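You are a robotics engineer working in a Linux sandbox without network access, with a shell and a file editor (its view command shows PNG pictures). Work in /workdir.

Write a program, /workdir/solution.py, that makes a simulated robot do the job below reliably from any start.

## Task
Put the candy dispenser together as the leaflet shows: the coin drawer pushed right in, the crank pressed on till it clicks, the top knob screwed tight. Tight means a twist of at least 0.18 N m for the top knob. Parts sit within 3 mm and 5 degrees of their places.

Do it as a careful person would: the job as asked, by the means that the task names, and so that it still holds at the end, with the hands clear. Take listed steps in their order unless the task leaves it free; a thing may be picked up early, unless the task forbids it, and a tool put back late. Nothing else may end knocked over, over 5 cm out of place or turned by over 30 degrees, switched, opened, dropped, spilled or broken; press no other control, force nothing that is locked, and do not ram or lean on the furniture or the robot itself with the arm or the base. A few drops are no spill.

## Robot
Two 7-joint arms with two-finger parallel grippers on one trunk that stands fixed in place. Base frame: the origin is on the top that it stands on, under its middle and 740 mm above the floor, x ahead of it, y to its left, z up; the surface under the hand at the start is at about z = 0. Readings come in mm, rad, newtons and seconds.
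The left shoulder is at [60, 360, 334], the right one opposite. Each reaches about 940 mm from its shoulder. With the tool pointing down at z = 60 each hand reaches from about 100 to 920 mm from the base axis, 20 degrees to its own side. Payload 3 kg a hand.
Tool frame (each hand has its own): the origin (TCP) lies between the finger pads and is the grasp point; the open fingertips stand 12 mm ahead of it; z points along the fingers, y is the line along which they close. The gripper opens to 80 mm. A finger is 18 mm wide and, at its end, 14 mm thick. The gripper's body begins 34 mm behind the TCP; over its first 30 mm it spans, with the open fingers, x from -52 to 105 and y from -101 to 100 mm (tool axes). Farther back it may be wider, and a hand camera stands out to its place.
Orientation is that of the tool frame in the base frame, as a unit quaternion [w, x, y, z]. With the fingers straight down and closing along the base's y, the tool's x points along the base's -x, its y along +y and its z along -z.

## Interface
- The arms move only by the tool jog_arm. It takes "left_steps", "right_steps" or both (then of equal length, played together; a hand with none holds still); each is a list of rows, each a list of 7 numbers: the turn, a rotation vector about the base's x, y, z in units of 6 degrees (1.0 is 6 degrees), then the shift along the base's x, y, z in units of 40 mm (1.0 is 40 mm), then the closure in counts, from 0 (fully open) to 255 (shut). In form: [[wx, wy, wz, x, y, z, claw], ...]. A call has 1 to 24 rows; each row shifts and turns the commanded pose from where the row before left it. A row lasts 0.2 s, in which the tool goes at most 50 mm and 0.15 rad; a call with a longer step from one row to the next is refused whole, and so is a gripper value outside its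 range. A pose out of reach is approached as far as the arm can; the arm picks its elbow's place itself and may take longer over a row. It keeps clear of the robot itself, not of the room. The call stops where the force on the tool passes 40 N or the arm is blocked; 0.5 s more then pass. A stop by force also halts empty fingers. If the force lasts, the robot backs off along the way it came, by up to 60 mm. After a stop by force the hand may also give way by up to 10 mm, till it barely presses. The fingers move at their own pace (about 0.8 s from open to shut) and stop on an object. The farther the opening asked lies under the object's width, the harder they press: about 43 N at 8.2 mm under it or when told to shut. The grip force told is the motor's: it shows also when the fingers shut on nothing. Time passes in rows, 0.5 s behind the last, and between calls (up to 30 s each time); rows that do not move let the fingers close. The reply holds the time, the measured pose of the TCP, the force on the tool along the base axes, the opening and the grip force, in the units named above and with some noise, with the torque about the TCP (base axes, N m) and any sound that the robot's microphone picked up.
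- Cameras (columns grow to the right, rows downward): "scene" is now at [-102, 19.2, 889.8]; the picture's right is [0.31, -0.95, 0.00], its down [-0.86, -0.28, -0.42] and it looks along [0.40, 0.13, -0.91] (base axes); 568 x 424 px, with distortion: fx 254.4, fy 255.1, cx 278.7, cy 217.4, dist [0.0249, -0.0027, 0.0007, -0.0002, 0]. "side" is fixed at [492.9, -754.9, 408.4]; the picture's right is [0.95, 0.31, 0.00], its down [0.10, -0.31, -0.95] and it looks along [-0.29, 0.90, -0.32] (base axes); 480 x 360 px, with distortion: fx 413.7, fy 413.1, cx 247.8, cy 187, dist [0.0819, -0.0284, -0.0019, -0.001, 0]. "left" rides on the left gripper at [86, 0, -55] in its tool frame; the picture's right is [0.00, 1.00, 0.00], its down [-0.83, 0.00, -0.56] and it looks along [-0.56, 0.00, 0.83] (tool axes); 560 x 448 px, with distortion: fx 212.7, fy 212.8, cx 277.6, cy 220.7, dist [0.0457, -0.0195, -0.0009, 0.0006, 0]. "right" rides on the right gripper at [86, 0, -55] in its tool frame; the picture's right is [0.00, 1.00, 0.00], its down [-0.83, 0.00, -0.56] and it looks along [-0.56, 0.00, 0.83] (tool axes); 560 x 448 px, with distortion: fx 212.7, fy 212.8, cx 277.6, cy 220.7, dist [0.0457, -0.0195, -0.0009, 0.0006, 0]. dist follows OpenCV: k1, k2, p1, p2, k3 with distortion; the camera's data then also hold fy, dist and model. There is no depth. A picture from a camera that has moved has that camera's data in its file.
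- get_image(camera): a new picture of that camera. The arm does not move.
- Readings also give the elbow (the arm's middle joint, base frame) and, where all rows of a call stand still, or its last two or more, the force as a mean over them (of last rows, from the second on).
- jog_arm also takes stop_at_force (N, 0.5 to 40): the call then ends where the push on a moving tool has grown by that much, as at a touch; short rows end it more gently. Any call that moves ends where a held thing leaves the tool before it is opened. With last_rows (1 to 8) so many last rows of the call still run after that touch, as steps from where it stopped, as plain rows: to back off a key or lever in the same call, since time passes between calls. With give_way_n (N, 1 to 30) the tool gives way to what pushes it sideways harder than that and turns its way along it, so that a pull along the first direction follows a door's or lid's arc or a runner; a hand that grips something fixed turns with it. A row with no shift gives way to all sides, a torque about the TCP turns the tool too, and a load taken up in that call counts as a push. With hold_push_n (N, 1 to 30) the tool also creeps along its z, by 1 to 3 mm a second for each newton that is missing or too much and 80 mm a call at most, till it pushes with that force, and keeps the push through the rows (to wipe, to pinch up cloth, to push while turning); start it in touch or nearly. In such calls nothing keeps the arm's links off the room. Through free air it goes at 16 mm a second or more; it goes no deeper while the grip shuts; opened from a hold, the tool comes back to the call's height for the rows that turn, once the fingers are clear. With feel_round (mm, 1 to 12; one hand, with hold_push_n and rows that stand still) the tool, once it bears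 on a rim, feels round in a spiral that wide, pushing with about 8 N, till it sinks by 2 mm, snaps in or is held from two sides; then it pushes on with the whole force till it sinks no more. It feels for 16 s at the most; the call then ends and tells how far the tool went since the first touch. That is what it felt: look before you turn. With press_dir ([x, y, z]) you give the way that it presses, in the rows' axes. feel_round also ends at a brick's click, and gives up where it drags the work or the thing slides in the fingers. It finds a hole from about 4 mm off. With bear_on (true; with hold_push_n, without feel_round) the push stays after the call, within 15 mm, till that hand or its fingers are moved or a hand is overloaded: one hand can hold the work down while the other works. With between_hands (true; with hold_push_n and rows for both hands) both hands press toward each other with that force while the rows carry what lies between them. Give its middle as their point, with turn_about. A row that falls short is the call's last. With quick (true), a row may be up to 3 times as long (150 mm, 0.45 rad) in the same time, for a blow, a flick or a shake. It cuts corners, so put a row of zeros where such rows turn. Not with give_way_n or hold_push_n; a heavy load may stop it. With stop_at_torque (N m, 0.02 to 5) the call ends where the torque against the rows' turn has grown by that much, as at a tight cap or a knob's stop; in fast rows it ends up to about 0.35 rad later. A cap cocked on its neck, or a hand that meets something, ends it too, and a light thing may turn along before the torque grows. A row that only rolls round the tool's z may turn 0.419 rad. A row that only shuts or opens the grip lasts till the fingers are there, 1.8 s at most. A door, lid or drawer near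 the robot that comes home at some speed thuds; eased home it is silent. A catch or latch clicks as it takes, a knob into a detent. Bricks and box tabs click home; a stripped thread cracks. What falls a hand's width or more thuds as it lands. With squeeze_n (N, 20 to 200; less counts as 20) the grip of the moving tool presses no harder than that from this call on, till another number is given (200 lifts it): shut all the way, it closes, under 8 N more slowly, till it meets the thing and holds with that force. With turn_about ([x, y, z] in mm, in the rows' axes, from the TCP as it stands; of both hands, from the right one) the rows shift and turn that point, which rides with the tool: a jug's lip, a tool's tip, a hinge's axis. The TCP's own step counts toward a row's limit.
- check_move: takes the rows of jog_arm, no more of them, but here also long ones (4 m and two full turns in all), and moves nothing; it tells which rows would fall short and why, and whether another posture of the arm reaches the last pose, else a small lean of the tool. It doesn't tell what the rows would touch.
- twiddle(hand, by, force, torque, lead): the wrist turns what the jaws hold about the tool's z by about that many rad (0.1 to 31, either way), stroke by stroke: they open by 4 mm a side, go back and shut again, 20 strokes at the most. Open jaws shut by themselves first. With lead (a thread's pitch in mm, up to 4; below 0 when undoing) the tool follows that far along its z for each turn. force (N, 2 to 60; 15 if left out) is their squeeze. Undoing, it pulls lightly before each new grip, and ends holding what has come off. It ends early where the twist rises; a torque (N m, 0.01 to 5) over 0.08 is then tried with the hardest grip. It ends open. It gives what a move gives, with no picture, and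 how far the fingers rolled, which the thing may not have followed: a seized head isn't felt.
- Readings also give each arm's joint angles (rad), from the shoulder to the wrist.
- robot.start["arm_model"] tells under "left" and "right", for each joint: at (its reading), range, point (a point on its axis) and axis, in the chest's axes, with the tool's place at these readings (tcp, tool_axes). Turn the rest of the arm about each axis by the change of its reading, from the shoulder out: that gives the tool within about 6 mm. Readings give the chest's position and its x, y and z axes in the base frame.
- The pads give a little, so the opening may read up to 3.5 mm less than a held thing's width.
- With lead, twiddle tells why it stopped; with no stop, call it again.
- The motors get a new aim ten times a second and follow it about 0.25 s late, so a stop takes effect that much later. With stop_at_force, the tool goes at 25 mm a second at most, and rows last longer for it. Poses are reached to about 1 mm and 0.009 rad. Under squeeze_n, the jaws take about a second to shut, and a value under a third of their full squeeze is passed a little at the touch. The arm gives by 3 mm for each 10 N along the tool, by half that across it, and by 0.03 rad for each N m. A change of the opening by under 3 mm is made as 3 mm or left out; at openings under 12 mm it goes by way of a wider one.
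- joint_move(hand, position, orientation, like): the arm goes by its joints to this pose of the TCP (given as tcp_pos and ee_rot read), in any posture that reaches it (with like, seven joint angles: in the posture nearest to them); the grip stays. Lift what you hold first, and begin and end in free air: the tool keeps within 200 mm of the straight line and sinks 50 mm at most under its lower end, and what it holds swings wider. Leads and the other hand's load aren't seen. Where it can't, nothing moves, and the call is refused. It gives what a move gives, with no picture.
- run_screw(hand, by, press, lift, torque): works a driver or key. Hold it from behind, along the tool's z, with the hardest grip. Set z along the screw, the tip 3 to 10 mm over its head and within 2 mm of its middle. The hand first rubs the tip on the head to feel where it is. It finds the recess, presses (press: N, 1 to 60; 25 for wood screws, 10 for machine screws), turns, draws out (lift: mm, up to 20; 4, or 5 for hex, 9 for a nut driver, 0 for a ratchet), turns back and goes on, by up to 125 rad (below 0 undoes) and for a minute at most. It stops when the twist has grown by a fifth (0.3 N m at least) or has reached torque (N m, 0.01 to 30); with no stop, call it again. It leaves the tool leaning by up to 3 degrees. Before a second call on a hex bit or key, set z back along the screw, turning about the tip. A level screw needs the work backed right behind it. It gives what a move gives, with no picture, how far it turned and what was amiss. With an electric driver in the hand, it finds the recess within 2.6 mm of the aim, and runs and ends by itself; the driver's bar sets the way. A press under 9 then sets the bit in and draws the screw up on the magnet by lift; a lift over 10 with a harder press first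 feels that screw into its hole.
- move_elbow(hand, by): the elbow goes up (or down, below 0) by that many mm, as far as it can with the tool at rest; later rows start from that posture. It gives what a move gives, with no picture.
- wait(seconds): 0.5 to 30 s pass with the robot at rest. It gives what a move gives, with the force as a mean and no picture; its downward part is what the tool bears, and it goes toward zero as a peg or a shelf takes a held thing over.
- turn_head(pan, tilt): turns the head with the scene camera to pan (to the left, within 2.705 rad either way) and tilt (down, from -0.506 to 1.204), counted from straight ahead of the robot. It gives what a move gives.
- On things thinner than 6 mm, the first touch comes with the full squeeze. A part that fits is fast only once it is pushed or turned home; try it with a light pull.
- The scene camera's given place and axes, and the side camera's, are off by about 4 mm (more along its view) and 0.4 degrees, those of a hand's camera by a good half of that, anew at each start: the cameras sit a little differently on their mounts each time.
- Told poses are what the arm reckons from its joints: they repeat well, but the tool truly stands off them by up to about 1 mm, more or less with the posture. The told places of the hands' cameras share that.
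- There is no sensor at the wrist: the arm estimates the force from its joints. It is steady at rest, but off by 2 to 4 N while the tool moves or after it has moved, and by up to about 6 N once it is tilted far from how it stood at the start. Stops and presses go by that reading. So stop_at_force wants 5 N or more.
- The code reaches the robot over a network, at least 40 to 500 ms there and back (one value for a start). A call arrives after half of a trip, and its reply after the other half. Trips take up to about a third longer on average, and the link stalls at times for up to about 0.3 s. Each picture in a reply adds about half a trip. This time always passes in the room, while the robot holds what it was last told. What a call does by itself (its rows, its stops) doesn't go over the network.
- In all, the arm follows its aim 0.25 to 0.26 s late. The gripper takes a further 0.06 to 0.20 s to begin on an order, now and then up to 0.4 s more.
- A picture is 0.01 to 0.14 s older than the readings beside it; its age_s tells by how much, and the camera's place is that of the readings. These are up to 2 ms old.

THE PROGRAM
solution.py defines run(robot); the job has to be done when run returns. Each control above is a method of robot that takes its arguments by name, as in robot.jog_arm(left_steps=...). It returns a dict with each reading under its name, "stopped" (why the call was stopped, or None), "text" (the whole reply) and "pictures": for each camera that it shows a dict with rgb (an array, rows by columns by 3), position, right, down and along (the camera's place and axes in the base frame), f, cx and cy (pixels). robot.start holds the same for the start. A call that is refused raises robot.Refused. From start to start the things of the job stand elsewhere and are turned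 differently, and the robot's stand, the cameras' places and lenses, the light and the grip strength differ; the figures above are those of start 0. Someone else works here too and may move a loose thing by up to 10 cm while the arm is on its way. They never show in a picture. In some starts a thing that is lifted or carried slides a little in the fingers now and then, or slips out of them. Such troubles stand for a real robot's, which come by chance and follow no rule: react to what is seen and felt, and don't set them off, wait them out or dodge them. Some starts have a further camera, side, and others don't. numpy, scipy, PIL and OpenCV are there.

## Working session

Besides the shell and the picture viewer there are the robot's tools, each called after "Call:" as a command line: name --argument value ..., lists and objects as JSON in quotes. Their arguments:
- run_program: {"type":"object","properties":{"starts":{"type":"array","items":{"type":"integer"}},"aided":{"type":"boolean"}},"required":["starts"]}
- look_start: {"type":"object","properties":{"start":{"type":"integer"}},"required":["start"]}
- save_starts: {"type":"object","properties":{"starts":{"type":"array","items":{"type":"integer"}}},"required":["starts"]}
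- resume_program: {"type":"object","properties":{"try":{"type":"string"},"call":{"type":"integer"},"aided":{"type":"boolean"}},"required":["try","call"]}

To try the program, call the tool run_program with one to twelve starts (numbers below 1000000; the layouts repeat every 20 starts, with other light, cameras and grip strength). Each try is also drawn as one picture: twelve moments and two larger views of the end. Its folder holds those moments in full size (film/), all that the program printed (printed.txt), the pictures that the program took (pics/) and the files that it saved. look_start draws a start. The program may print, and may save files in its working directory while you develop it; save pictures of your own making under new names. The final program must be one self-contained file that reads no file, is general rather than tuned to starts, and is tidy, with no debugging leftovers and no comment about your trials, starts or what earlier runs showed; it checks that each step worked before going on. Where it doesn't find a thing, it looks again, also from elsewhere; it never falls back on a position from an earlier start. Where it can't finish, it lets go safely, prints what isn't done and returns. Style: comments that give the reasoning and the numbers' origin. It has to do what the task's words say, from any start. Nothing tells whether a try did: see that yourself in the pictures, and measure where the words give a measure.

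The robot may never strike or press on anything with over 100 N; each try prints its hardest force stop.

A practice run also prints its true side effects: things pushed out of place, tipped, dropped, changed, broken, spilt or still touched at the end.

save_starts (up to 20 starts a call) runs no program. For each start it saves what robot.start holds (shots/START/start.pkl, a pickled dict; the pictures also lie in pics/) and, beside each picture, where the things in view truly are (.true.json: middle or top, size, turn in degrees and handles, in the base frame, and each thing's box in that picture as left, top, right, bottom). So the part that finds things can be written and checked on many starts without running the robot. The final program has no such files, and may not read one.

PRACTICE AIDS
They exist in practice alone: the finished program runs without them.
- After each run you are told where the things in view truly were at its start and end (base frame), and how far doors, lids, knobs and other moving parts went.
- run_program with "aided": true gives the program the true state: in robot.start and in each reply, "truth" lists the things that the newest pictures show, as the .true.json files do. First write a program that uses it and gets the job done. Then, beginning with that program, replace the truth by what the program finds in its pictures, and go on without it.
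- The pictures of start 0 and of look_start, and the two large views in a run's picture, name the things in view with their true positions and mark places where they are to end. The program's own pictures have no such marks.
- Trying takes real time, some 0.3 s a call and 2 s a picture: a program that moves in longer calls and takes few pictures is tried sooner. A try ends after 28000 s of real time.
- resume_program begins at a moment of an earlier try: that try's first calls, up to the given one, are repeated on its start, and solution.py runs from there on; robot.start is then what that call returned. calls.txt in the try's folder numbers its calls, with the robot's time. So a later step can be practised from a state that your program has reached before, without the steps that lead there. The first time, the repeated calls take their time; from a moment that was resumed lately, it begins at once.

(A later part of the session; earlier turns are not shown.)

```bash
cd /workdir; python3 -c "
import pickle,json,glob
for i in range(20):
    s=pickle.load(open(f'shots/{i}/start.pkl','rb'))
    th={}
    for f in glob.glob(f'shots/{i}/pics/*.true.json'):
        for t in json.load(open(f))['things']: th[t['name']]=t
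    print(i,list(s['pictures']),s['left_tcp_pos'],s['right_tcp_pos'],s['chest position'],s['pictures']['scene']['position'],s['head pan, tilt'], s['arm_model']['left']['point'][0], s['arm_model']['right']['point'][0])
    for n,t in sorted(th.items()): print('    ',n,t['centre'],t['size'],t['yaw'],t['tilt'],t['foot_top_z'], {k:v for k,v in t.items() if k not in ('name','centre','size','yaw','tilt','foot_top_z','box')})
"
```

```text
0 ['scene', 'right', 'left', 'side'] [518.8, 461.3, 316.7] [567.2, -86.2, 310.5] [-0.1, 0.0, 334.1] [-102.    19.2  889.8] [0.319, 1.136] [60.0, 360.0, 0.0] [60.0, -360.0, 0.0]
     candy dispenser base [402.0, 8.0, 134.0] [112.0, 117.0, 268.0] -79.0 0 [0.0, 268.0] {}
     coin drawer [301.0, 313.0, 11.0] [68.0, 81.0, 22.0] -11.0 0 [0.0, 22.0] {}
     dispenser crank [285.0, -102.0, 14.0] [46.0, 18.0, 28.0] -115.0 0 [0.0, 28.0] {}
     dispenser dome [386.0, 570.0, 14.0] [91.0, 91.0, 28.0] 58.0 0 [0.0, 28.0] {}
     dispenser globe [439.0, 307.0, 53.0] [121.0, 121.0, 105.0] -180.0 0 [0.0, 105.0] {}
     dispensing wheel [105.0, 510.0, 11.0] [79.0, 79.0, 22.0] 14.0 0 [0.0, 22.0] {}
     globe gasket [135.0, 20.0, 5.0] [96.0, 96.0, 10.0] -177.0 0 [0.0, 10.0] {}
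     guard plate [224.0, -260.0, 9.0] [79.0, 79.0, 18.0] -94.0 0 [0.0, 18.0] {}
     leaflet [593.0, -85.0, 133.0] [420.0, 193.0, 265.0] -91.0 0 [0.0, 265.0] {}
     top knob [69.0, -169.0, 13.0] [28.0, 28.0, 25.0] 148.0 0 [0.0, 25.0] {}
     top ring [371.0, -134.0, 6.0] [82.0, 82.0, 11.0] -91.0 0 [0.0, 11.0] {}
1 ['scene', 'right', 'left', 'side'] [470.2, 480.0, 349.9] [479.2, 76.5, 391.4] [0.1, -0.0, 334.0] [-100.9   17.   890.1] [0.279, 1.131] [60.0, 360.0, 0.0] [60.0, -360.0, 0.0]
     candy dispenser base [398.0, 371.0, 134.0] [112.0, 117.0, 268.0] -81.0 0 [0.0, 268.0] {}
     coin drawer [129.0, 558.0, 11.0] [68.0, 81.0, 22.0] 108.0 0 [0.0, 22.0] {}
     dispenser crank [308.0, -328.0, 9.0] [46.0, 18.0, 28.0] 31.0 101 [-3.0, 20.0] {}
     dispenser dome [367.0, 620.0, 14.0] [91.0, 91.0, 28.0] -140.0 0 [0.0, 28.0] {}
     dispenser globe [491.0, 203.0, 53.0] [121.0, 121.0, 105.0] -100.0 0 [0.0, 105.0] {}
     dispensing wheel [254.0, 275.0, 11.0] [79.0, 79.0, 22.0] -144.0 0 [0.0, 22.0] {}
     globe gasket [139.0, 104.0, 5.0] [96.0, 96.0, 10.0] -41.0 0 [0.0, 10.0] {}
     guard plate [75.0, -183.0, 9.0] [79.0, 79.0, 18.0] -11.0 0 [0.0, 18.0] {}
     leaflet [594.0, -120.0, 133.0] [420.0, 193.0, 265.0] -90.0 0 [0.0, 265.0] {}
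     top knob [416.0, -130.0, 13.0] [28.0, 28.0, 25.0] -111.0 0 [0.0, 25.0] {}
     top ring [260.0, -47.0, 6.0] [82.0, 82.0, 11.0] 128.0 0 [0.0, 11.0] {}
2 ['scene', 'right', 'left', 'side'] [437.8, 385.1, 329.1] [599.3, 3.6, 371.2] [-0.1, -0.1, 333.9] [-103.1   20.7  889.2] [0.349, 1.145] [60.0, 360.0, 0.0] [60.0, -360.0, 0.0]
     candy dispenser base [221.0, 138.0, 134.0] [112.0, 117.0, 268.0] 24.0 0 [0.0, 268.0] {}
     coin drawer [237.0, 600.0, 11.0] [68.0, 81.0, 22.0] 103.0 0 [0.0, 22.0] {}
     dispenser crank [345.0, -187.0, 9.0] [46.0, 18.0, 28.0] 75.0 101 [-3.0, 20.0] {}
     dispenser dome [453.0, 538.0, 14.0] [91.0, 91.0, 28.0] -121.0 0 [0.0, 28.0] {}
     dispenser globe [479.0, 302.0, 53.0] [121.0, 121.0, 105.0] -159.0 0 [0.0, 105.0] {}
     dispensing wheel [211.0, 299.0, 11.0] [79.0, 79.0, 22.0] 98.0 0 [0.0, 22.0] {}
     globe gasket [184.0, -17.0, 5.0] [96.0, 96.0, 10.0] 113.0 0 [0.0, 10.0] {}
     guard plate [63.0, -184.0, 9.0] [79.0, 79.0, 18.0] -179.0 0 [0.0, 18.0] {}
     leaflet [592.0, -123.0, 133.0] [420.0, 193.0, 265.0] -89.0 0 [0.0, 265.0] {}
     top knob [293.0, 9.0, 13.0] [28.0, 28.0, 25.0] -34.0 0 [0.0, 25.0] {}
     top ring [393.0, 1.0, 6.0] [82.0, 82.0, 11.0] -62.0 0 [0.0, 11.0] {}
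3 ['scene', 'right', 'left', 'side'] [450.7, 497.9, 366.2] [523.7, 87.7, 346.9] [0.1, -0.0, 334.1] [-101.9   18.2  889.5] [0.304, 1.14] [60.0, 360.0, 0.0] [60.0, -360.0, 0.0]
     candy dispenser base [202.0, 175.0, 134.0] [112.0, 117.0, 268.0] 30.0 0 [0.0, 268.0] {}
     coin drawer [164.0, 571.0, 11.0] [68.0, 81.0, 22.0] 47.0 0 [0.0, 22.0] {}
     dispenser crank [75.0, -180.0, 9.0] [46.0, 18.0, 28.0] 104.0 101 [-3.0, 20.0] {}
     dispenser dome [406.0, 436.0, 14.0] [91.0, 91.0, 28.0] 154.0 0 [0.0, 28.0] {}
     dispenser globe [463.0, 273.0, 53.0] [121.0, 121.0, 105.0] -91.0 0 [0.0, 105.0] {}
     dispensing wheel [200.0, 322.0, 11.0] [79.0, 79.0, 22.0] 5.0 0 [0.0, 22.0] {}
     globe gasket [147.0, 20.0, 5.0] [96.0, 96.0, 10.0] -13.0 0 [0.0, 10.0] {}
     guard plate [371.0, 90.0, 9.0] [79.0, 79.0, 18.0] -128.0 0 [0.0, 18.0] {}
     leaflet [548.0, -196.0, 133.0] [420.0, 193.0, 265.0] -91.0 0 [0.0, 265.0] {}
     top knob [190.0, -196.0, 13.0] [28.0, 28.0, 25.0] -113.0 0 [0.0, 25.0] {}
     top ring [337.0, -142.0, 6.0] [82.0, 82.0, 11.0] 37.0 0 [0.0, 11.0] {}
4 ['scene', 'right', 'left', 'side'] [555.9, -62.8, 335.1] [415.4, -547.0, 347.6] [0.1, 0.1, 334.1] [-101.7  -16.6  889.4] [-0.278, 1.143] [60.0, 360.0, 0.0] [60.0, -360.0, 0.0]
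     candy dispenser base [160.0, -149.0, 134.0] [112.0, 117.0, 268.0] 34.0 0 [0.0, 268.0] {}
     coin drawer [177.0, 244.0, 11.0] [68.0, 81.0, 22.0] 37.0 0 [0.0, 22.0] {}
     dispenser crank [167.0, -604.0, 9.0] [46.0, 18.0, 28.0] 148.0 101 [-3.0, 20.0] {}
     dispenser dome [497.0, 208.0, 14.0] [91.0, 91.0, 28.0] 88.0 0 [0.0, 28.0] {}
     dispenser globe [459.0, 7.0, 53.0] [121.0, 121.0, 105.0] 1.0 0 [0.0, 105.0] {}
     dispensing wheel [238.0, 32.0, 11.0] [79.0, 79.0, 22.0] 132.0 0 [0.0, 22.0] {}
     globe gasket [210.0, -329.0, 5.0] [96.0, 96.0, 10.0] 95.0 0 [0.0, 10.0] {}
     guard plate [353.0, -512.0, 9.0] [79.0, 79.0, 18.0] 179.0 0 [0.0, 18.0] {}
     leaflet [594.0, -420.0, 133.0] [420.0, 193.0, 265.0] -90.0 0 [0.0, 265.0] {}
     top knob [109.0, -455.0, 13.0] [28.0, 28.0, 25.0] -147.0 0 [0.0, 25.0] {}
     top ring [398.0, -381.0, 6.0] [82.0, 82.0, 11.0] 2.0 0 [0.0, 11.0] {}
5 ['scene', 'right', 'left', 'side'] [558.9, 280.6, 351.5] [487.5, -211.3, 397.6] [0.2, -0.1, 334.0] [-99.6  -2.9 889.2] [-0.047, 1.145] [60.0, 360.0, 0.0] [60.0, -360.0, 0.0]
     candy dispenser base [302.0, 28.0, 134.0] [112.0, 117.0, 268.0] -24.0 0 [0.0, 268.0] {}
     coin drawer [211.0, 248.0, 11.0] [68.0, 81.0, 22.0] 21.0 0 [0.0, 22.0] {}
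     dispenser crank [242.0, -267.0, 9.0] [46.0, 18.0, 28.0] -56.0 101 [-3.0, 20.0] {}
     dispenser dome [436.0, 397.0, 14.0] [91.0, 91.0, 28.0] -107.0 0 [0.0, 28.0] {}
     dispenser globe [464.0, 212.0, 53.0] [121.0, 121.0, 105.0] 140.0 0 [0.0, 105.0] {}
     dispensing wheel [97.0, 105.0, 11.0] [79.0, 79.0, 22.0] -101.0 0 [0.0, 22.0] {}
     globe gasket [325.0, -132.0, 5.0] [96.0, 96.0, 10.0] -140.0 0 [0.0, 10.0] {}
     guard plate [286.0, -437.0, 9.0] [79.0, 79.0, 18.0] -114.0 0 [0.0, 18.0] {}
     leaflet [522.0, -364.0, 133.0] [420.0, 193.0, 265.0] -92.0 0 [0.0, 265.0] {}
     top knob [108.0, -211.0, 13.0] [28.0, 28.0, 25.0] -69.0 0 [0.0, 25.0] {}
     top ring [489.0, -39.0, 6.0] [82.0, 82.0, 11.0] -17.0 0 [0.0, 11.0] {}
6 ['scene', 'right', 'left', 'side'] [654.0, 220.3, 391.7] [484.4, -275.4, 317.9] [-0.1, -0.1, 334.1] [-99.1   2.5 889.7] [0.04, 1.138] [60.0, 360.0, 0.0] [60.0, -360.0, 0.0]
     candy dispenser base [330.0, -2.0, 134.0] [112.0, 117.0, 268.0] 1.0 0 [0.0, 268.0] {}
     coin drawer [198.0, 449.0, 11.0] [68.0, 81.0, 22.0] -158.0 0 [0.0, 22.0] {}
     dispenser crank [226.0, -242.0, 9.0] [46.0, 18.0, 28.0] 22.0 101 [-3.0, 20.0] {}
     dispenser dome [418.0, 368.0, 14.0] [91.0, 91.0, 28.0] -49.0 0 [0.0, 28.0] {}
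     dispenser globe [199.0, 156.0, 53.0] [121.0, 121.0, 105.0] 155.0 0 [0.0, 105.0] {}
     dispensing wheel [141.0, -73.0, 11.0] [79.0, 79.0, 22.0] 64.0 0 [0.0, 22.0] {}
     globe gasket [384.0, -301.0, 5.0] [96.0, 96.0, 10.0] -19.0 0 [0.0, 10.0] {}
     guard plate [298.0, -438.0, 9.0] [79.0, 79.0, 18.0] 171.0 0 [0.0, 18.0] {}
     leaflet [566.0, -272.0, 133.0] [420.0, 193.0, 265.0] -88.0 0 [0.0, 265.0] {}
     top knob [230.0, -135.0, 13.0] [28.0, 28.0, 25.0] -139.0 0 [0.0, 25.0] {}
     top ring [476.0, 19.0, 6.0] [82.0, 82.0, 11.0] 19.0 0 [0.0, 11.0] {}
7 ['scene', 'right', 'left', 'side'] [485.3, -8.6, 366.6] [393.1, -433.8, 354.2] [-0.0, 0.0, 334.0] [-102.   -17.9  889.5] [-0.3, 1.141] [60.0, 360.0, 0.0] [60.0, -360.0, 0.0]
     candy dispenser base [313.0, -169.0, 134.0] [112.0, 117.0, 268.0] 76.0 0 [0.0, 268.0] {}
     coin drawer [199.0, 167.0, 11.0] [68.0, 81.0, 22.0] -103.0 0 [0.0, 22.0] {}
     dispenser crank [303.0, -417.0, 9.0] [46.0, 18.0, 28.0] 113.0 101 [-3.0, 20.0] {}
     dispenser dome [477.0, 248.0, 14.0] [91.0, 91.0, 28.0] 26.0 0 [0.0, 28.0] {}
     dispenser globe [382.0, 43.0, 53.0] [121.0, 121.0, 105.0] 81.0 0 [0.0, 105.0] {}
     dispensing wheel [78.0, -129.0, 11.0] [79.0, 79.0, 22.0] -65.0 0 [0.0, 22.0] {}
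     globe gasket [196.0, -416.0, 5.0] [96.0, 96.0, 10.0] -74.0 0 [0.0, 10.0] {}
     guard plate [355.0, -518.0, 9.0] [79.0, 79.0, 18.0] -57.0 0 [0.0, 18.0] {}
     leaflet [597.0, -429.0, 133.0] [420.0, 193.0, 265.0] -90.0 0 [0.0, 265.0] {}
     top knob [258.0, -296.0, 13.0] [28.0, 28.0, 25.0] 118.0 0 [0.0, 25.0] {}
     top ring [391.0, -366.0, 6.0] [82.0, 82.0, 11.0] 107.0 0 [0.0, 11.0] {}
8 ['scene', 'right', 'left', 'side'] [486.8, 461.5, 387.1] [539.7, -4.0, 375.5] [0.1, 0.1, 334.1] [-98.9  13.5 891.1] [0.216, 1.115] [60.0, 360.0, 0.0] [60.0, -360.0, 0.0]
     candy dispenser base [288.0, 150.0, 134.0] [112.0, 117.0, 268.0] -90.0 0 [0.0, 268.0] {}
     coin drawer [216.0, 386.0, 11.0] [68.0, 81.0, 22.0] 10.0 0 [0.0, 22.0] {}
     dispenser crank [125.0, -216.0, 9.0] [46.0, 18.0, 28.0] 80.0 101 [-3.0, 20.0] {}
     dispenser dome [380.0, 444.0, 14.0] [91.0, 91.0, 28.0] 0.0 0 [0.0, 28.0] {}
     dispenser globe [511.0, 252.0, 53.0] [121.0, 121.0, 105.0] -9.0 0 [0.0, 105.0] {}
     dispensing wheel [159.0, 229.0, 11.0] [79.0, 79.0, 22.0] -12.0 0 [0.0, 22.0] {}
     globe gasket [198.0, -17.0, 5.0] [96.0, 96.0, 10.0] -136.0 0 [0.0, 10.0] {}
     guard plate [404.0, -152.0, 9.0] [79.0, 79.0, 18.0] -30.0 0 [0.0, 18.0] {}
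     leaflet [583.0, -102.0, 133.0] [420.0, 193.0, 265.0] -89.0 0 [0.0, 265.0] {}
     top knob [343.0, 30.0, 13.0] [28.0, 28.0, 25.0] -163.0 0 [0.0, 25.0] {}
     top ring [255.0, -204.0, 6.0] [82.0, 82.0, 11.0] -141.0 0 [0.0, 11.0] {}
9 ['scene', 'right', 'left', 'side'] [590.6, 181.5, 309.2] [466.7, -242.3, 310.5] [-0.1, 0.1, 333.9] [-98.2  -4.2 890.5] [-0.066, 1.124] [60.0, 360.0, 0.0] [60.0, -360.0, 0.0]
     candy dispenser base [179.0, 26.0, 134.0] [112.0, 117.0, 268.0] 102.0 0 [0.0, 268.0] {}
     coin drawer [283.0, 266.0, 11.0] [68.0, 81.0, 22.0] 116.0 0 [0.0, 22.0] {}
     dispenser crank [309.0, -274.0, 9.0] [46.0, 18.0, 28.0] 46.0 101 [-3.0, 20.0] {}
     dispenser dome [324.0, 434.0, 14.0] [91.0, 91.0, 28.0] 140.0 0 [0.0, 28.0] {}
     dispenser globe [467.0, 202.0, 53.0] [121.0, 121.0, 105.0] -51.0 0 [0.0, 105.0] {}
     dispensing wheel [136.0, 183.0, 11.0] [79.0, 79.0, 22.0] -8.0 0 [0.0, 22.0] {}
     globe gasket [344.0, 43.0, 5.0] [96.0, 96.0, 10.0] -99.0 0 [0.0, 10.0] {}
     guard plate [263.0, -469.0, 9.0] [79.0, 79.0, 18.0] 168.0 0 [0.0, 18.0] {}
     leaflet [538.0, -167.0, 133.0] [420.0, 193.0, 265.0] -93.0 0 [0.0, 265.0] {}
     top knob [207.0, -279.0, 13.0] [28.0, 28.0, 25.0] -147.0 0 [0.0, 25.0] {}
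     top ring [357.0, -88.0, 6.0] [82.0, 82.0, 11.0] -159.0 0 [0.0, 11.0] {}
10 ['scene', 'right', 'left', 'side'] [420.7, 306.5, 349.1] [502.6, -152.3, 381.5] [-0.2, -0.0, 334.0] [-99.2   6.1 889.7] [0.099, 1.136] [60.0, 360.0, 0.0] [60.0, -360.0, 0.0]
     candy dispenser base [149.0, 74.0, 134.0] [112.0, 117.0, 268.0] -111.0 0 [0.0, 268.0] {}
     coin drawer [269.0, 438.0, 11.0] [68.0, 81.0, 22.0] 143.0 0 [0.0, 22.0] {}
     dispenser crank [141.0, -215.0, 9.0] [46.0, 18.0, 28.0] -68.0 101 [-3.0, 20.0] {}
     dispenser dome [445.0, 492.0, 14.0] [91.0, 91.0, 28.0] 127.0 0 [0.0, 28.0] {}
     dispenser globe [411.0, 213.0, 53.0] [121.0, 121.0, 105.0] 107.0 0 [0.0, 105.0] {}
     dispensing wheel [259.0, 298.0, 11.0] [79.0, 79.0, 22.0] 59.0 0 [0.0, 22.0] {}
     globe gasket [282.0, -156.0, 5.0] [96.0, 96.0, 10.0] -88.0 0 [0.0, 10.0] {}
     guard plate [266.0, -353.0, 9.0] [79.0, 79.0, 18.0] -35.0 0 [0.0, 18.0] {}
     leaflet [594.0, -220.0, 133.0] [420.0, 193.0, 265.0] -90.0 0 [0.0, 265.0] {}
     top knob [224.0, -241.0, 13.0] [28.0, 28.0, 25.0] -37.0 0 [0.0, 25.0] {}
     top ring [412.0, 0.0, 6.0] [82.0, 82.0, 11.0] -153.0 0 [0.0, 11.0] {}
11 ['scene', 'right', 'left', 'side'] [405.7, 438.5, 367.7] [521.3, 20.9, 371.9] [0.0, 0.1, 333.9] [-99.    3.4 889.7] [0.056, 1.136] [60.0, 360.0, 0.0] [60.0, -360.0, 0.0]
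     candy dispenser base [209.0, 221.0, 134.0] [112.0, 117.0, 268.0] -2.0 0 [0.0, 268.0] {}
     coin drawer [286.0, 19.0, 11.0] [68.0, 81.0, 22.0] -38.0 0 [0.0, 22.0] {}
     dispenser crank [342.0, -347.0, 9.0] [46.0, 18.0, 28.0] 101.0 101 [-3.0, 20.0] {}
     dispenser dome [341.0, 429.0, 14.0] [91.0, 91.0, 28.0] 171.0 0 [0.0, 28.0] {}
     dispenser globe [486.0, 277.0, 53.0] [121.0, 121.0, 105.0] 105.0 0 [0.0, 105.0] {}
     dispensing wheel [133.0, 40.0, 11.0] [79.0, 79.0, 22.0] 44.0 0 [0.0, 22.0] {}
     globe gasket [339.0, -120.0, 5.0] [96.0, 96.0, 10.0] 157.0 0 [0.0, 10.0] {}
     guard plate [92.0, -107.0, 9.0] [79.0, 79.0, 18.0] 153.0 0 [0.0, 18.0] {}
     leaflet [563.0, -279.0, 133.0] [420.0, 193.0, 265.0] -95.0 0 [0.0, 265.0] {}
     top knob [276.0, -269.0, 13.0] [28.0, 28.0, 25.0] 50.0 0 [0.0, 25.0] {}
     top ring [462.0, 20.0, 6.0] [82.0, 82.0, 11.0] -45.0 0 [0.0, 11.0] {}
12 ['scene', 'right', 'left', 'side'] [526.7, 343.1, 390.2] [553.0, -122.1, 375.0] [0.1, -0.1, 334.0] [-98.3  -1.1 890.3] [-0.017, 1.127] [60.0, 360.0, 0.0] [60.0, -360.0, 0.0]
     candy dispenser base [288.0, 50.0, 134.0] [112.0, 117.0, 268.0] -90.0 0 [0.0, 268.0] {}
     coin drawer [305.0, 403.0, 11.0] [68.0, 81.0, 22.0] 17.0 0 [0.0, 22.0] {}
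     dispenser crank [299.0, -396.0, 9.0] [46.0, 18.0, 28.0] -135.0 101 [-3.0, 20.0] {}
     dispenser dome [427.0, 397.0, 14.0] [91.0, 91.0, 28.0] 98.0 0 [0.0, 28.0] {}
     dispenser globe [466.0, 196.0, 53.0] [121.0, 121.0, 105.0] -114.0 0 [0.0, 105.0] {}
     dispensing wheel [133.0, 186.0, 11.0] [79.0, 79.0, 22.0] 46.0 0 [0.0, 22.0] {}
     globe gasket [150.0, -173.0, 5.0] [96.0, 96.0, 10.0] -126.0 0 [0.0, 10.0] {}
     guard plate [290.0, -96.0, 9.0] [79.0, 79.0, 18.0] 48.0 0 [0.0, 18.0] {}
     leaflet [554.0, -250.0, 133.0] [420.0, 193.0, 265.0] -79.0 0 [0.0, 265.0] {}
     top knob [306.0, -211.0, 13.0] [28.0, 28.0, 25.0] -26.0 0 [0.0, 25.0] {}
     top ring [155.0, -3.0, 6.0] [82.0, 82.0, 11.0] 98.0 0 [0.0, 11.0] {}
13 ['scene', 'right', 'left', 'side'] [552.2, 202.3, 336.3] [482.4, -222.0, 326.6] [0.0, 0.1, 333.9] [-96.8  -3.9 891. ] [-0.061, 1.108] [60.0, 360.0, 0.0] [60.0, -360.0, 0.0]
     candy dispenser base [193.0, -54.0, 134.0] [112.0, 117.0, 268.0] -58.0 0 [0.0, 268.0] {}
     coin drawer [278.0, 323.0, 11.0] [68.0, 81.0, 22.0] -155.0 0 [0.0, 22.0] {}
     dispenser crank [368.0, -278.0, 9.0] [46.0, 18.0, 28.0] 77.0 101 [-3.0, 20.0] {}
     dispenser dome [412.0, 323.0, 14.0] [91.0, 91.0, 28.0] -1.0 0 [0.0, 28.0] {}
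     dispenser globe [412.0, 59.0, 53.0] [121.0, 121.0, 105.0] 60.0 0 [0.0, 105.0] {}
     dispensing wheel [122.0, 109.0, 11.0] [79.0, 79.0, 22.0] 165.0 0 [0.0, 22.0] {}
     globe gasket [218.0, -291.0, 5.0] [96.0, 96.0, 10.0] -86.0 0 [0.0, 10.0] {}
     guard plate [359.0, -116.0, 9.0] [79.0, 79.0, 18.0] 60.0 0 [0.0, 18.0] {}
     leaflet [588.0, -308.0, 133.0] [420.0, 193.0, 265.0] -90.0 0 [0.0, 265.0] {}
     top knob [310.0, -264.0, 13.0] [28.0, 28.0, 25.0] 56.0 0 [0.0, 25.0] {}
     top ring [408.0, -506.0, 6.0] [82.0, 82.0, 11.0] -74.0 0 [0.0, 11.0] {}
14 ['scene', 'right', 'left', 'side'] [380.6, 508.5, 321.8] [593.0, 13.1, 335.7] [-0.1, -0.1, 333.9] [-100.5   10.   888.6] [0.168, 1.15] [60.0, 360.0, 0.0] [60.0, -360.0, 0.0]
     candy dispenser base [229.0, 157.0, 134.0] [112.0, 117.0, 268.0] -20.0 0 [0.0, 268.0] {}
     coin drawer [209.0, 439.0, 11.0] [68.0, 81.0, 22.0] -159.0 0 [0.0, 22.0] {}
     dispenser crank [59.0, -138.0, 9.0] [46.0, 18.0, 28.0] 152.0 101 [-3.0, 20.0] {}
     dispenser dome [401.0, 463.0, 14.0] [91.0, 91.0, 28.0] 109.0 0 [0.0, 28.0] {}
     dispenser globe [422.0, 315.0, 53.0] [121.0, 121.0, 105.0] -94.0 0 [0.0, 105.0] {}
     dispensing wheel [271.0, 312.0, 11.0] [79.0, 79.0, 22.0] 69.0 0 [0.0, 22.0] {}
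     globe gasket [179.0, -26.0, 5.0] [96.0, 96.0, 10.0] -79.0 0 [0.0, 10.0] {}
     guard plate [261.0, -148.0, 9.0] [79.0, 79.0, 18.0] 17.0 0 [0.0, 18.0] {}
     leaflet [525.0, -211.0, 133.0] [420.0, 193.0, 265.0] -92.0 0 [0.0, 265.0] {}
     top knob [377.0, -87.0, 13.0] [28.0, 28.0, 25.0] 147.0 0 [0.0, 25.0] {}
     top ring [385.0, 136.0, 6.0] [82.0, 82.0, 11.0] -136.0 0 [0.0, 11.0] {}
15 ['scene', 'right', 'left', 'side'] [550.5, 183.5, 365.9] [573.2, -293.1, 331.2] [-0.0, 0.0, 334.2] [-98.3  11.1 891.1] [0.178, 1.114] [60.0, 360.0, 0.0] [60.0, -360.0, 0.0]
     candy dispenser base [251.0, -164.0, 134.0] [112.0, 117.0, 268.0] -87.0 0 [0.0, 268.0] {}
     coin drawer [240.0, 537.0, 11.0] [68.0, 81.0, 22.0] -49.0 0 [0.0, 22.0] {}
     dispenser crank [356.0, -312.0, 9.0] [46.0, 18.0, 28.0] -31.0 101 [-3.0, 20.0] {}
     dispenser dome [381.0, 539.0, 14.0] [91.0, 91.0, 28.0] -86.0 0 [0.0, 28.0] {}
     dispenser globe [496.0, 307.0, 53.0] [121.0, 121.0, 105.0] -43.0 0 [0.0, 105.0] {}
     dispensing wheel [238.0, 249.0, 11.0] [79.0, 79.0, 22.0] 149.0 0 [0.0, 22.0] {}
     globe gasket [123.0, 92.0, 5.0] [96.0, 96.0, 10.0] 102.0 0 [0.0, 10.0] {}
     guard plate [224.0, -313.0, 9.0] [79.0, 79.0, 18.0] -80.0 0 [0.0, 18.0] {}
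     leaflet [569.0, -67.0, 133.0] [420.0, 193.0, 265.0] -93.0 0 [0.0, 265.0] {}
     top knob [374.0, -165.0, 13.0] [28.0, 28.0, 25.0] 127.0 0 [0.0, 25.0] {}
     top ring [312.0, -1.0, 6.0] [82.0, 82.0, 11.0] -92.0 0 [0.0, 11.0] {}
16 ['scene', 'right', 'left', 'side'] [563.5, 317.5, 303.1] [671.1, -190.2, 334.0] [-0.1, 0.1, 333.9] [-96.2  -1.6 892.2] [-0.024, 1.098] [60.0, 360.0, 0.0] [60.0, -360.0, 0.0]
     candy dispenser base [409.0, 64.0, 134.0] [112.0, 117.0, 268.0] -22.0 0 [0.0, 268.0] {}
     coin drawer [222.0, 404.0, 11.0] [68.0, 81.0, 22.0] 144.0 0 [0.0, 22.0] {}
     dispenser crank [108.0, -170.0, 9.0] [46.0, 18.0, 28.0] -55.0 101 [-3.0, 20.0] {}
     dispenser dome [421.0, 407.0, 14.0] [91.0, 91.0, 28.0] -62.0 0 [0.0, 28.0] {}
     dispenser globe [373.0, 261.0, 53.0] [121.0, 121.0, 105.0] -82.0 0 [0.0, 105.0] {}
     dispensing wheel [164.0, -57.0, 11.0] [79.0, 79.0, 22.0] 81.0 0 [0.0, 22.0] {}
     globe gasket [238.0, 99.0, 5.0] [96.0, 96.0, 10.0] -83.0 0 [0.0, 10.0] {}
     guard plate [331.0, -354.0, 9.0] [79.0, 79.0, 18.0] 158.0 0 [0.0, 18.0] {}
     leaflet [573.0, -250.0, 133.0] [420.0, 193.0, 265.0] -89.0 0 [0.0, 265.0] {}
     top knob [251.0, -43.0, 13.0] [28.0, 28.0, 25.0] -52.0 0 [0.0, 25.0] {}
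     top ring [330.0, -136.0, 6.0] [82.0, 82.0, 11.0] 21.0 0 [0.0, 11.0] {}
17 ['scene', 'right', 'left', 'side'] [532.9, 289.1, 331.4] [643.5, -165.3, 298.3] [0.1, 0.2, 334.1] [-94.8   7.2 893.9] [0.11, 1.072] [60.0, 360.0, 0.0] [60.0, -360.0, 0.0]
     candy dispenser base [420.0, 91.0, 134.0] [112.0, 117.0, 268.0] 75.0 0 [0.0, 268.0] {}
     coin drawer [283.0, 249.0, 11.0] [68.0, 81.0, 22.0] 78.0 0 [0.0, 22.0] {}
     dispenser crank [156.0, -272.0, 9.0] [46.0, 18.0, 28.0] 41.0 101 [-3.0, 20.0] {}
     dispenser dome [320.0, 428.0, 14.0] [91.0, 91.0, 28.0] 17.0 0 [0.0, 28.0] {}
     dispenser globe [454.0, 267.0, 53.0] [121.0, 121.0, 105.0] -115.0 0 [0.0, 105.0] {}
     dispensing wheel [251.0, -76.0, 11.0] [79.0, 79.0, 22.0] 102.0 0 [0.0, 22.0] {}
     globe gasket [263.0, 66.0, 5.0] [96.0, 96.0, 10.0] 70.0 0 [0.0, 10.0] {}
     guard plate [307.0, -322.0, 9.0] [79.0, 79.0, 18.0] -69.0 0 [0.0, 18.0] {}
     leaflet [588.0, -212.0, 133.0] [420.0, 193.0, 265.0] -90.0 0 [0.0, 265.0] {}
     top knob [266.0, -191.0, 13.0] [28.0, 28.0, 25.0] 100.0 0 [0.0, 25.0] {}
     top ring [395.0, -123.0, 6.0] [82.0, 82.0, 11.0] 96.0 0 [0.0, 11.0] {}
18 ['scene', 'right', 'left', 'side'] [460.5, 283.0, 350.7] [633.3, -183.2, 388.4] [-0.0, -0.0, 334.0] [-99.2  11.4 890.3] [0.185, 1.127] [60.0, 360.0, 0.0] [60.0, -360.0, 0.0]
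     candy dispenser base [371.0, 12.0, 134.0] [112.0, 117.0, 268.0] 161.0 0 [0.0, 268.0] {}
     coin drawer [190.0, 444.0, 11.0] [68.0, 81.0, 22.0] -159.0 0 [0.0, 22.0] {}
     dispenser crank [391.0, -425.0, 9.0] [46.0, 18.0, 28.0] -104.0 101 [-3.0, 20.0] {}
     dispenser dome [342.0, 528.0, 14.0] [91.0, 91.0, 28.0] 153.0 0 [0.0, 28.0] {}
     dispenser globe [370.0, 320.0, 53.0] [121.0, 121.0, 105.0] 154.0 0 [0.0, 105.0] {}
     dispensing wheel [180.0, 212.0, 11.0] [79.0, 79.0, 22.0] 23.0 0 [0.0, 22.0] {}
     globe gasket [190.0, 91.0, 5.0] [96.0, 96.0, 10.0] -9.0 0 [0.0, 10.0] {}
     guard plate [358.0, -271.0, 9.0] [79.0, 79.0, 18.0] -139.0 0 [0.0, 18.0] {}
     leaflet [583.0, -245.0, 133.0] [420.0, 193.0, 265.0] -89.0 0 [0.0, 265.0] {}
     top knob [103.0, -187.0, 13.0] [28.0, 28.0, 25.0] -70.0 0 [0.0, 25.0] {}
     top ring [237.0, -116.0, 6.0] [82.0, 82.0, 11.0] -84.0 0 [0.0, 11.0] {}
19 ['scene', 'right', 'left', 'side'] [453.6, 508.7, 398.8] [515.7, -48.2, 329.9] [-0.0, -0.1, 334.1] [-103.8   12.6  887. ] [0.22, 1.183] [60.0, 360.0, 0.0] [60.0, -360.0, 0.0]
     candy dispenser base [181.0, 135.0, 134.0] [112.0, 117.0, 268.0] -28.0 0 [0.0, 268.0] {}
     coin drawer [201.0, 419.0, 11.0] [68.0, 81.0, 22.0] 13.0 0 [0.0, 22.0] {}
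     dispenser crank [77.0, -209.0, 9.0] [46.0, 18.0, 28.0] -19.0 101 [-3.0, 20.0] {}
     dispenser dome [328.0, 443.0, 14.0] [91.0, 91.0, 28.0] -145.0 0 [0.0, 28.0] {}
     dispenser globe [371.0, 258.0, 53.0] [121.0, 121.0, 105.0] -174.0 0 [0.0, 105.0] {}
     dispensing wheel [187.0, 297.0, 11.0] [79.0, 79.0, 22.0] 65.0 0 [0.0, 22.0] {}
     globe gasket [251.0, -47.0, 5.0] [96.0, 96.0, 10.0] -68.0 0 [0.0, 10.0] {}
     guard plate [390.0, -142.0, 9.0] [79.0, 79.0, 18.0] 24.0 0 [0.0, 18.0] {}
     leaflet [576.0, -106.0, 133.0] [420.0, 193.0, 265.0] -86.0 0 [0.0, 265.0] {}
     top knob [134.0, -88.0, 13.0] [28.0, 28.0, 25.0] 179.0 0 [0.0, 25.0] {}
     top ring [390.0, 117.0, 6.0] [82.0, 82.0, 11.0] -148.0 0 [0.0, 11.0] {}
```

Call:
look_start --start 1

```text
clock: 0.0
left_tcp_pos: [470.2, 480.0, 349.9]
left_ee_rot: [0.0, 0.001, 1.0, 0.001]
left_wrist_force: [0.0, 0.0, 0.0]
left_moment: [0.0, 0.0, 0.0]
left_finger_gap: 79.9
left_grip_force: 0.0
left_joint angles: [-0.304, -0.379, 0.019, 2.423, 0.005, 1.1, -0.291]
left_elbow: [22.0, 346.1, 657.9]
right_tcp_pos: [479.2, 76.5, 391.4]
right_ee_rot: [0.0, 0.0, 1.0, 0.0]
right_wrist_force: [0.0, 0.0, 0.0]
right_moment: [0.0, 0.0, 0.0]
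right_finger_gap: 79.9
right_grip_force: 0.0
right_joint angles: [0.721, 0.141, 0.091, 1.735, -0.014, 1.265, 0.815]
right_elbow: [149.9, -271.0, 634.9]
chest position: [0.1, -0.0, 334.0]
chest axes: [[1.0, -0.0002, 0.0], [0.0002, 1.0, 0.0], [0.0, 0.0, 1.0]]
head pan, tilt: [0.279, 1.131]
pictures: runs/002_start1/pics/000_scene.png, runs/002_start1/pics/000_right.png, runs/002_start1/pics/000_left.png, runs/002_start1/pics/000_side.png
```

```bash
cd /workdir; python3 -c "
from PIL import Image
W=Image.new('RGB',(568*3,424*2))
for k,i in enumerate([2,4,5,9,10,18]):
    W.paste(Image.open(f'shots/{i}/pics/000_scene.png'),((k%3)*568,(k//3)*424))
W.save('pics/m1.png')
im=Image.open('shots/0/pics/000_right.png').rotate(180).crop((20,110,540,380)).resize((1560,810),Image.LANCZOS); im.save('pics/m2.png')
"
```

```text
(no output)
```

View /workdir/pics/m1.png

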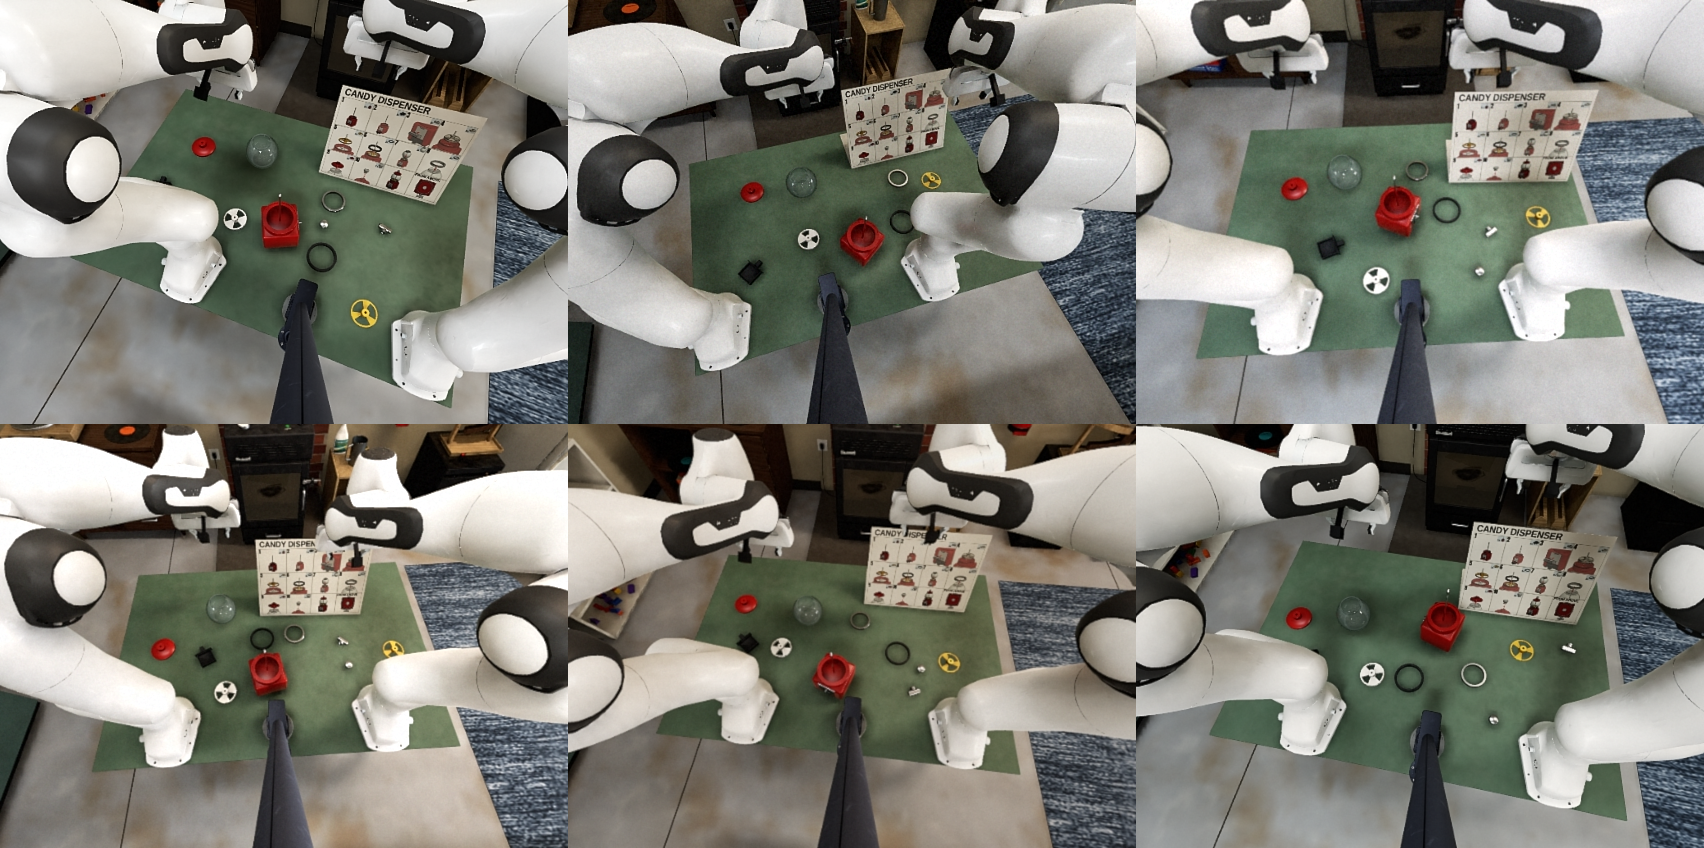

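View /workdir/pics/m2.png

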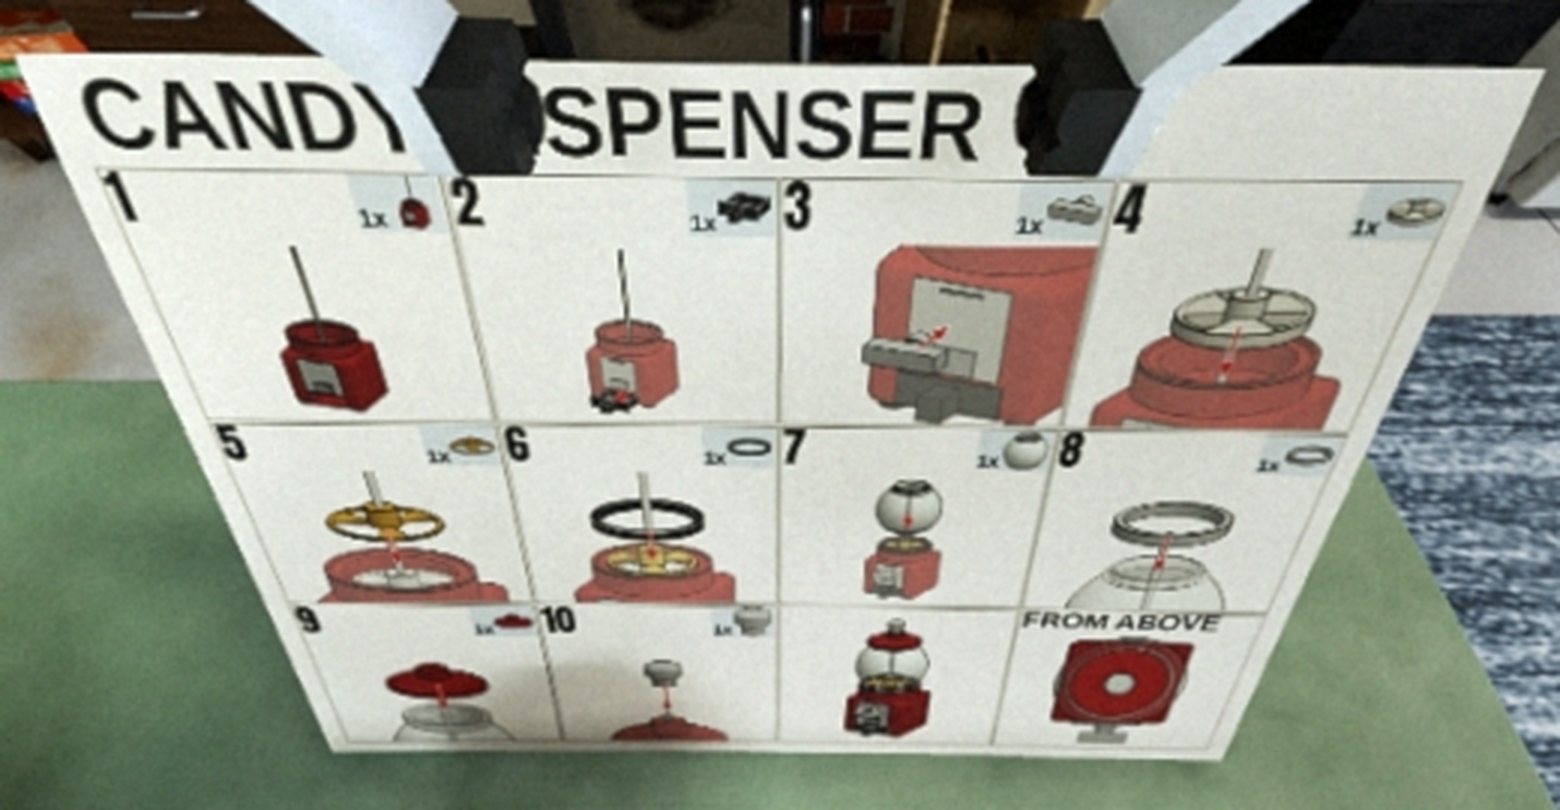

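```bash
mkdir -p /workdir/dev; cd /workdir; cat > dev/xlib.py <<'EOF'
import numpy as np, cv2, pickle, json, time
from scipy.spatial.transform import Rotation as Rot
def q2R(q): return Rot.from_quat([q[1],q[2],q[3],q[0]]).as_matrix()
def R2q(R):
    x,y,z,w=Rot.from_matrix(R).as_quat(); return [float(w),float(x),float(y),float(z)]
def unit(v):
    v=np.asarray(v,float); return v/np.linalg.norm(v)
def Rz(a): return Rot.from_rotvec([0,0,a]).as_matrix()
def Ry(a): return Rot.from_rotvec([0,a,0]).as_matrix()
def Rx(a): return Rot.from_rotvec([a,0,0]).as_matrix()
DOWN=np.diag([-1.,1,-1])
CAMP=np.array([86.,0,-55]); CAMA=np.arctan2(0.5618,0.8273)
D=np.radians
class X:
    def __init__(s,robot):
        s.r=robot; s.last=robot.start; s.claw={'left':0,'right':0}; s.n=0
        for h in s.claw: s.claw[h]=0 if s.last[h+'_finger_gap']>78 else 255
    def pose(s,h): return np.array(s.last[h+'_tcp_pos'],float),q2R(s.last[h+'_ee_rot'])
    def rows(s,h,p,R,step=45,rstep=0.14,claw=None):
        p0,R0=s.pose(h)
        if R is None: R=R0
        dp=np.asarray(p,float)-p0; w=Rot.from_matrix(R@R0.T).as_rotvec()
        n=max(1,int(np.ceil(max(np.linalg.norm(dp)/step,np.linalg.norm(w)/rstep))))
        c=s.claw[h] if claw is None else claw
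        return [[*(w/n/D(6)).tolist(),*(dp/n/40).tolist(),c]]*n
    def jog(s,h,rows,**k):
        for i in range(0,len(rows),24):
            s.last=s.r.jog_arm(**{h+'_steps':rows[i:i+24]},**k)
            if s.last['stopped']: print('STOP',s.last['stopped']); break
        return s.last
    def go(s,h,p,R=None,step=45,rstep=0.14,**k):
        r=s.jog(h,s.rows(h,p,R,step,rstep),**k)
        e=np.linalg.norm(s.pose(h)[0]-p)
        if e>3: print('go err',h,np.round(p),s.pose(h)[0])
        return r
    def grip(s,h,gap,**k):
        s.claw[h]=float(np.clip(255*(1-gap/80),0,255))
        return s.jog(h,[[0,0,0,0,0,0,s.claw[h]]],**k)
    def pic(s,cam,name):
        r=s.r.get_image(camera=cam); p=r['pictures'][cam]
        pickle.dump(dict(pic=p,reply={k:v for k,v in r.items() if k!='pictures'},last={k:v for k,v in s.last.items() if k!='pictures'}),open(name+'.pkl','wb'))
        return p
    def look_pose(s,target,dist,az,el):
        # camera looks at target from dist, heading az, depression el
        R=Rz(az)@Ry(-(np.pi/2-CAMA-el))@DOWN
        al=np.array([np.cos(az)*np.cos(el),np.sin(az)*np.cos(el),-np.sin(el)])
        c=np.asarray(target,float)-dist*al
        return c-R@CAMP,R
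    def truth(s,r=None):
        return {t['name']:t for t in (r or s.last)['truth']}
EOF
cat > dev/e1.py <<'EOF'
def run(robot):
    x=X(robot)
    print(robot.start['truth'])
    h='right'
    n=np.array([-0.82,0,0.575]); up=np.array([0.575,0,0.82]); c=np.array([593,-85,133.])
    r=x.go(h,[480,-86,330],DOWN); print(r['text']); print(r.keys())
    for j,v in enumerate([70,0,-70]):
        for i,u in enumerate([140,45,-50,-145] if j%2==0 else [-145,-50,45,140]):
            if j==2 and u>0: dist=150
            else: dist=140
            el=D(35) if j<2 else D(55)
            p,R=x.look_pose(c+v*up+np.array([0,u,0]),dist,0,el)
            if j>0 and u>0: continue
            x.go(h,p,R); x.pic(h,f'leaf_{j}_{u}')
        if j==1: pass
    print(x.last['text'])
EOF
cat dev/xlib.py dev/e1.py > solution.py
```

```text
(no output)
```

Call:
run_program --starts '[2]' --aided true

```text
start 2: the program ran to its end; ended at 12 s after 17 calls; force stops 1, the hardest at 40 N; side effects: gum machine leaflet is still touched; picture: runs/003_start2/film.png
truly, at the start (base frame, mm): candy dispenser base middle [221.0, 138.0, 134.0], turned 24.0 degrees; dispensing wheel middle [211.0, 299.0, 11.0], turned 98.0 degrees; guard plate middle [63.0, -184.0, 9.0], turned -179.0 degrees; globe gasket middle [184.0, -17.0, 5.0], turned 113.0 degrees; dispenser globe middle [479.0, 302.0, 53.0], turned -159.0 degrees; top ring middle [393.0, 1.0, 6.0], turned -62.0 degrees; dispenser dome middle [453.0, 538.0, 14.0], turned -121.0 degrees; coin drawer middle [237.0, 600.0, 11.0], turned 103.0 degrees; dispenser crank middle [345.0, -187.0, 9.0], turned 75.0 degrees; top knob middle [293.0, 9.0, 13.0], turned -34.0 degrees; leaflet middle [592.0, -123.0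, 133.0], turned -89.0 degrees
truly, at the end (base frame, mm): candy dispenser base middle [221.0, 138.0, 134.0], turned 24.0 degrees; dispensing wheel middle [211.0, 299.0, 11.0], turned 98.0 degrees; guard plate middle [63.0, -184.0, 9.0], turned -179.0 degrees; globe gasket middle [184.0, -17.0, 5.0], turned 113.0 degrees; dispenser globe middle [479.0, 302.0, 53.0], turned -159.0 degrees; top ring middle [393.0, 1.0, 6.0], turned -62.0 degrees; dispenser dome middle [453.0, 538.0, 14.0], turned -121.0 degrees; coin drawer middle [237.0, 600.0, 11.0], turned 103.0 degrees; dispenser crank middle [345.0, -187.0, 9.0], turned 75.0 degrees; top knob middle [293.0, 9.0, 13.0], turned -34.0 degrees; leaflet middle [602.0, -133.0, 133.0], turned -89.0 degrees
 -34.0, 'tilt': 0, 'foot_top_z': [0.0, 25.0]}, {'name': 'leaflet', 'centre': [592.0, -123.0, 133.0], 'size': [420.0, 193.0, 265.0], 'yaw': -89.0, 'tilt': 0, 'foot_top_z': [0.0, 265.0]}]
clock: 1.4
left_tcp_pos: [437.8, 385.0, 329.0]
left_ee_rot: [0.0, 0.0, 1.0, -0.001]
left_wrist_force: [0.5, 0.1, 0.2]
left_moment: [0.01, -0.02, 0.04]
left_finger_gap: 79.9
left_grip_force: 0.0
left_joint angles: [-0.075, -0.522, 0.009, 2.595, 0.007, 1.066, -0.072]
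left_elbow: [-25.0, 353.0, 649.0]
right_tcp_pos: [480.3, -86.0, 330.1]
right_ee_rot: [0.002, 0.001, 1.0, 0.002]
right_wrist_force: [-1.7, -2.3, -0.9]
right_moment: [0.33, -0.09, 0.14]
right_finger_gap: 79.9
right_grip_force: 0.0
right_joint angles: [0.49, -0.136, 0.084, 2.232, 0.014, 1.04, 0.567]
right_elbow: [91.0, -336.0, 658.3]
right joints allow a turn about the tool's z of: [1.396, -4.189]
chest position: [-0.1, -0.1, 333.9]
chest axes: [[1.0, -0.0001, 0.0], [0.0001, 1.0, 0.0], [0.0, 0.0, 1.0]]
head pan, tilt: [0.349, 1.145]
dict_keys(['stopped', 'text', 'clock', 'left_tcp_pos', 'left_ee_rot', 'left_wrist_force', 'left_moment', 'left_finger_gap', 'left_grip_force', 'left_joint angles', 'left_elbow', 'right_tcp_pos', 'right_ee_rot', 'right_wrist_force', 'right_moment', 'right_finger_gap', 'right_grip_force', 'right_joint angles', 'right_elbow', "right joints allow a turn about the tool's z of", 'chest position', 'chest axes', 'head pan, tilt', 'truth', 'pictures'])
STOP stopped in row 3 (right hand): the force on the tool passed its limit at 40 N (the readings are from after the stop); the commanded pose is now the measured one
go err right [ 559. -135.  137.] [ 566.9 -135.   156. ]
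clock: 11.9
left_tcp_pos: [437.8, 385.0, 328.9]
left_ee_rot: [0.001, 0.0, 1.0, -0.001]
left_wrist_force: [-0.1, 0.6, 0.3]
left_moment: [0.02, -0.03, 0.05]
left_finger_gap: 79.9
left_grip_force: 0.0
left_joint angles: [-0.075, -0.522, 0.009, 2.597, 0.007, 1.065, -0.072]
left_elbow: [-25.8, 352.9, 648.9]
right_tcp_pos: [558.8, -230.8, 136.4]
right_ee_rot: [0.01, 0.002, 1.0, -0.003]
right_wrist_force: [-1.9, 0.6, 0.5]
right_moment: [0.07, 0.01, 0.11]
right_finger_gap: 79.9
right_grip_force: 0.0
right_joint angles: [0.175, 0.223, 0.077, 2.36, -0.051, 0.543, 0.297]
right_elbow: [206.9, -328.0, 623.8]
right joints allow a turn about the tool's z of: [1.92, -4.538]
chest position: [-0.1, -0.1, 333.9]
chest axes: [[1.0, -0.0001, 0.0], [0.0001, 1.0, 0.0], [0.0, 0.0, 1.0]]
head pan, tilt: [0.349, 1.145]
stops so far: 1, the hardest at 40 N
```

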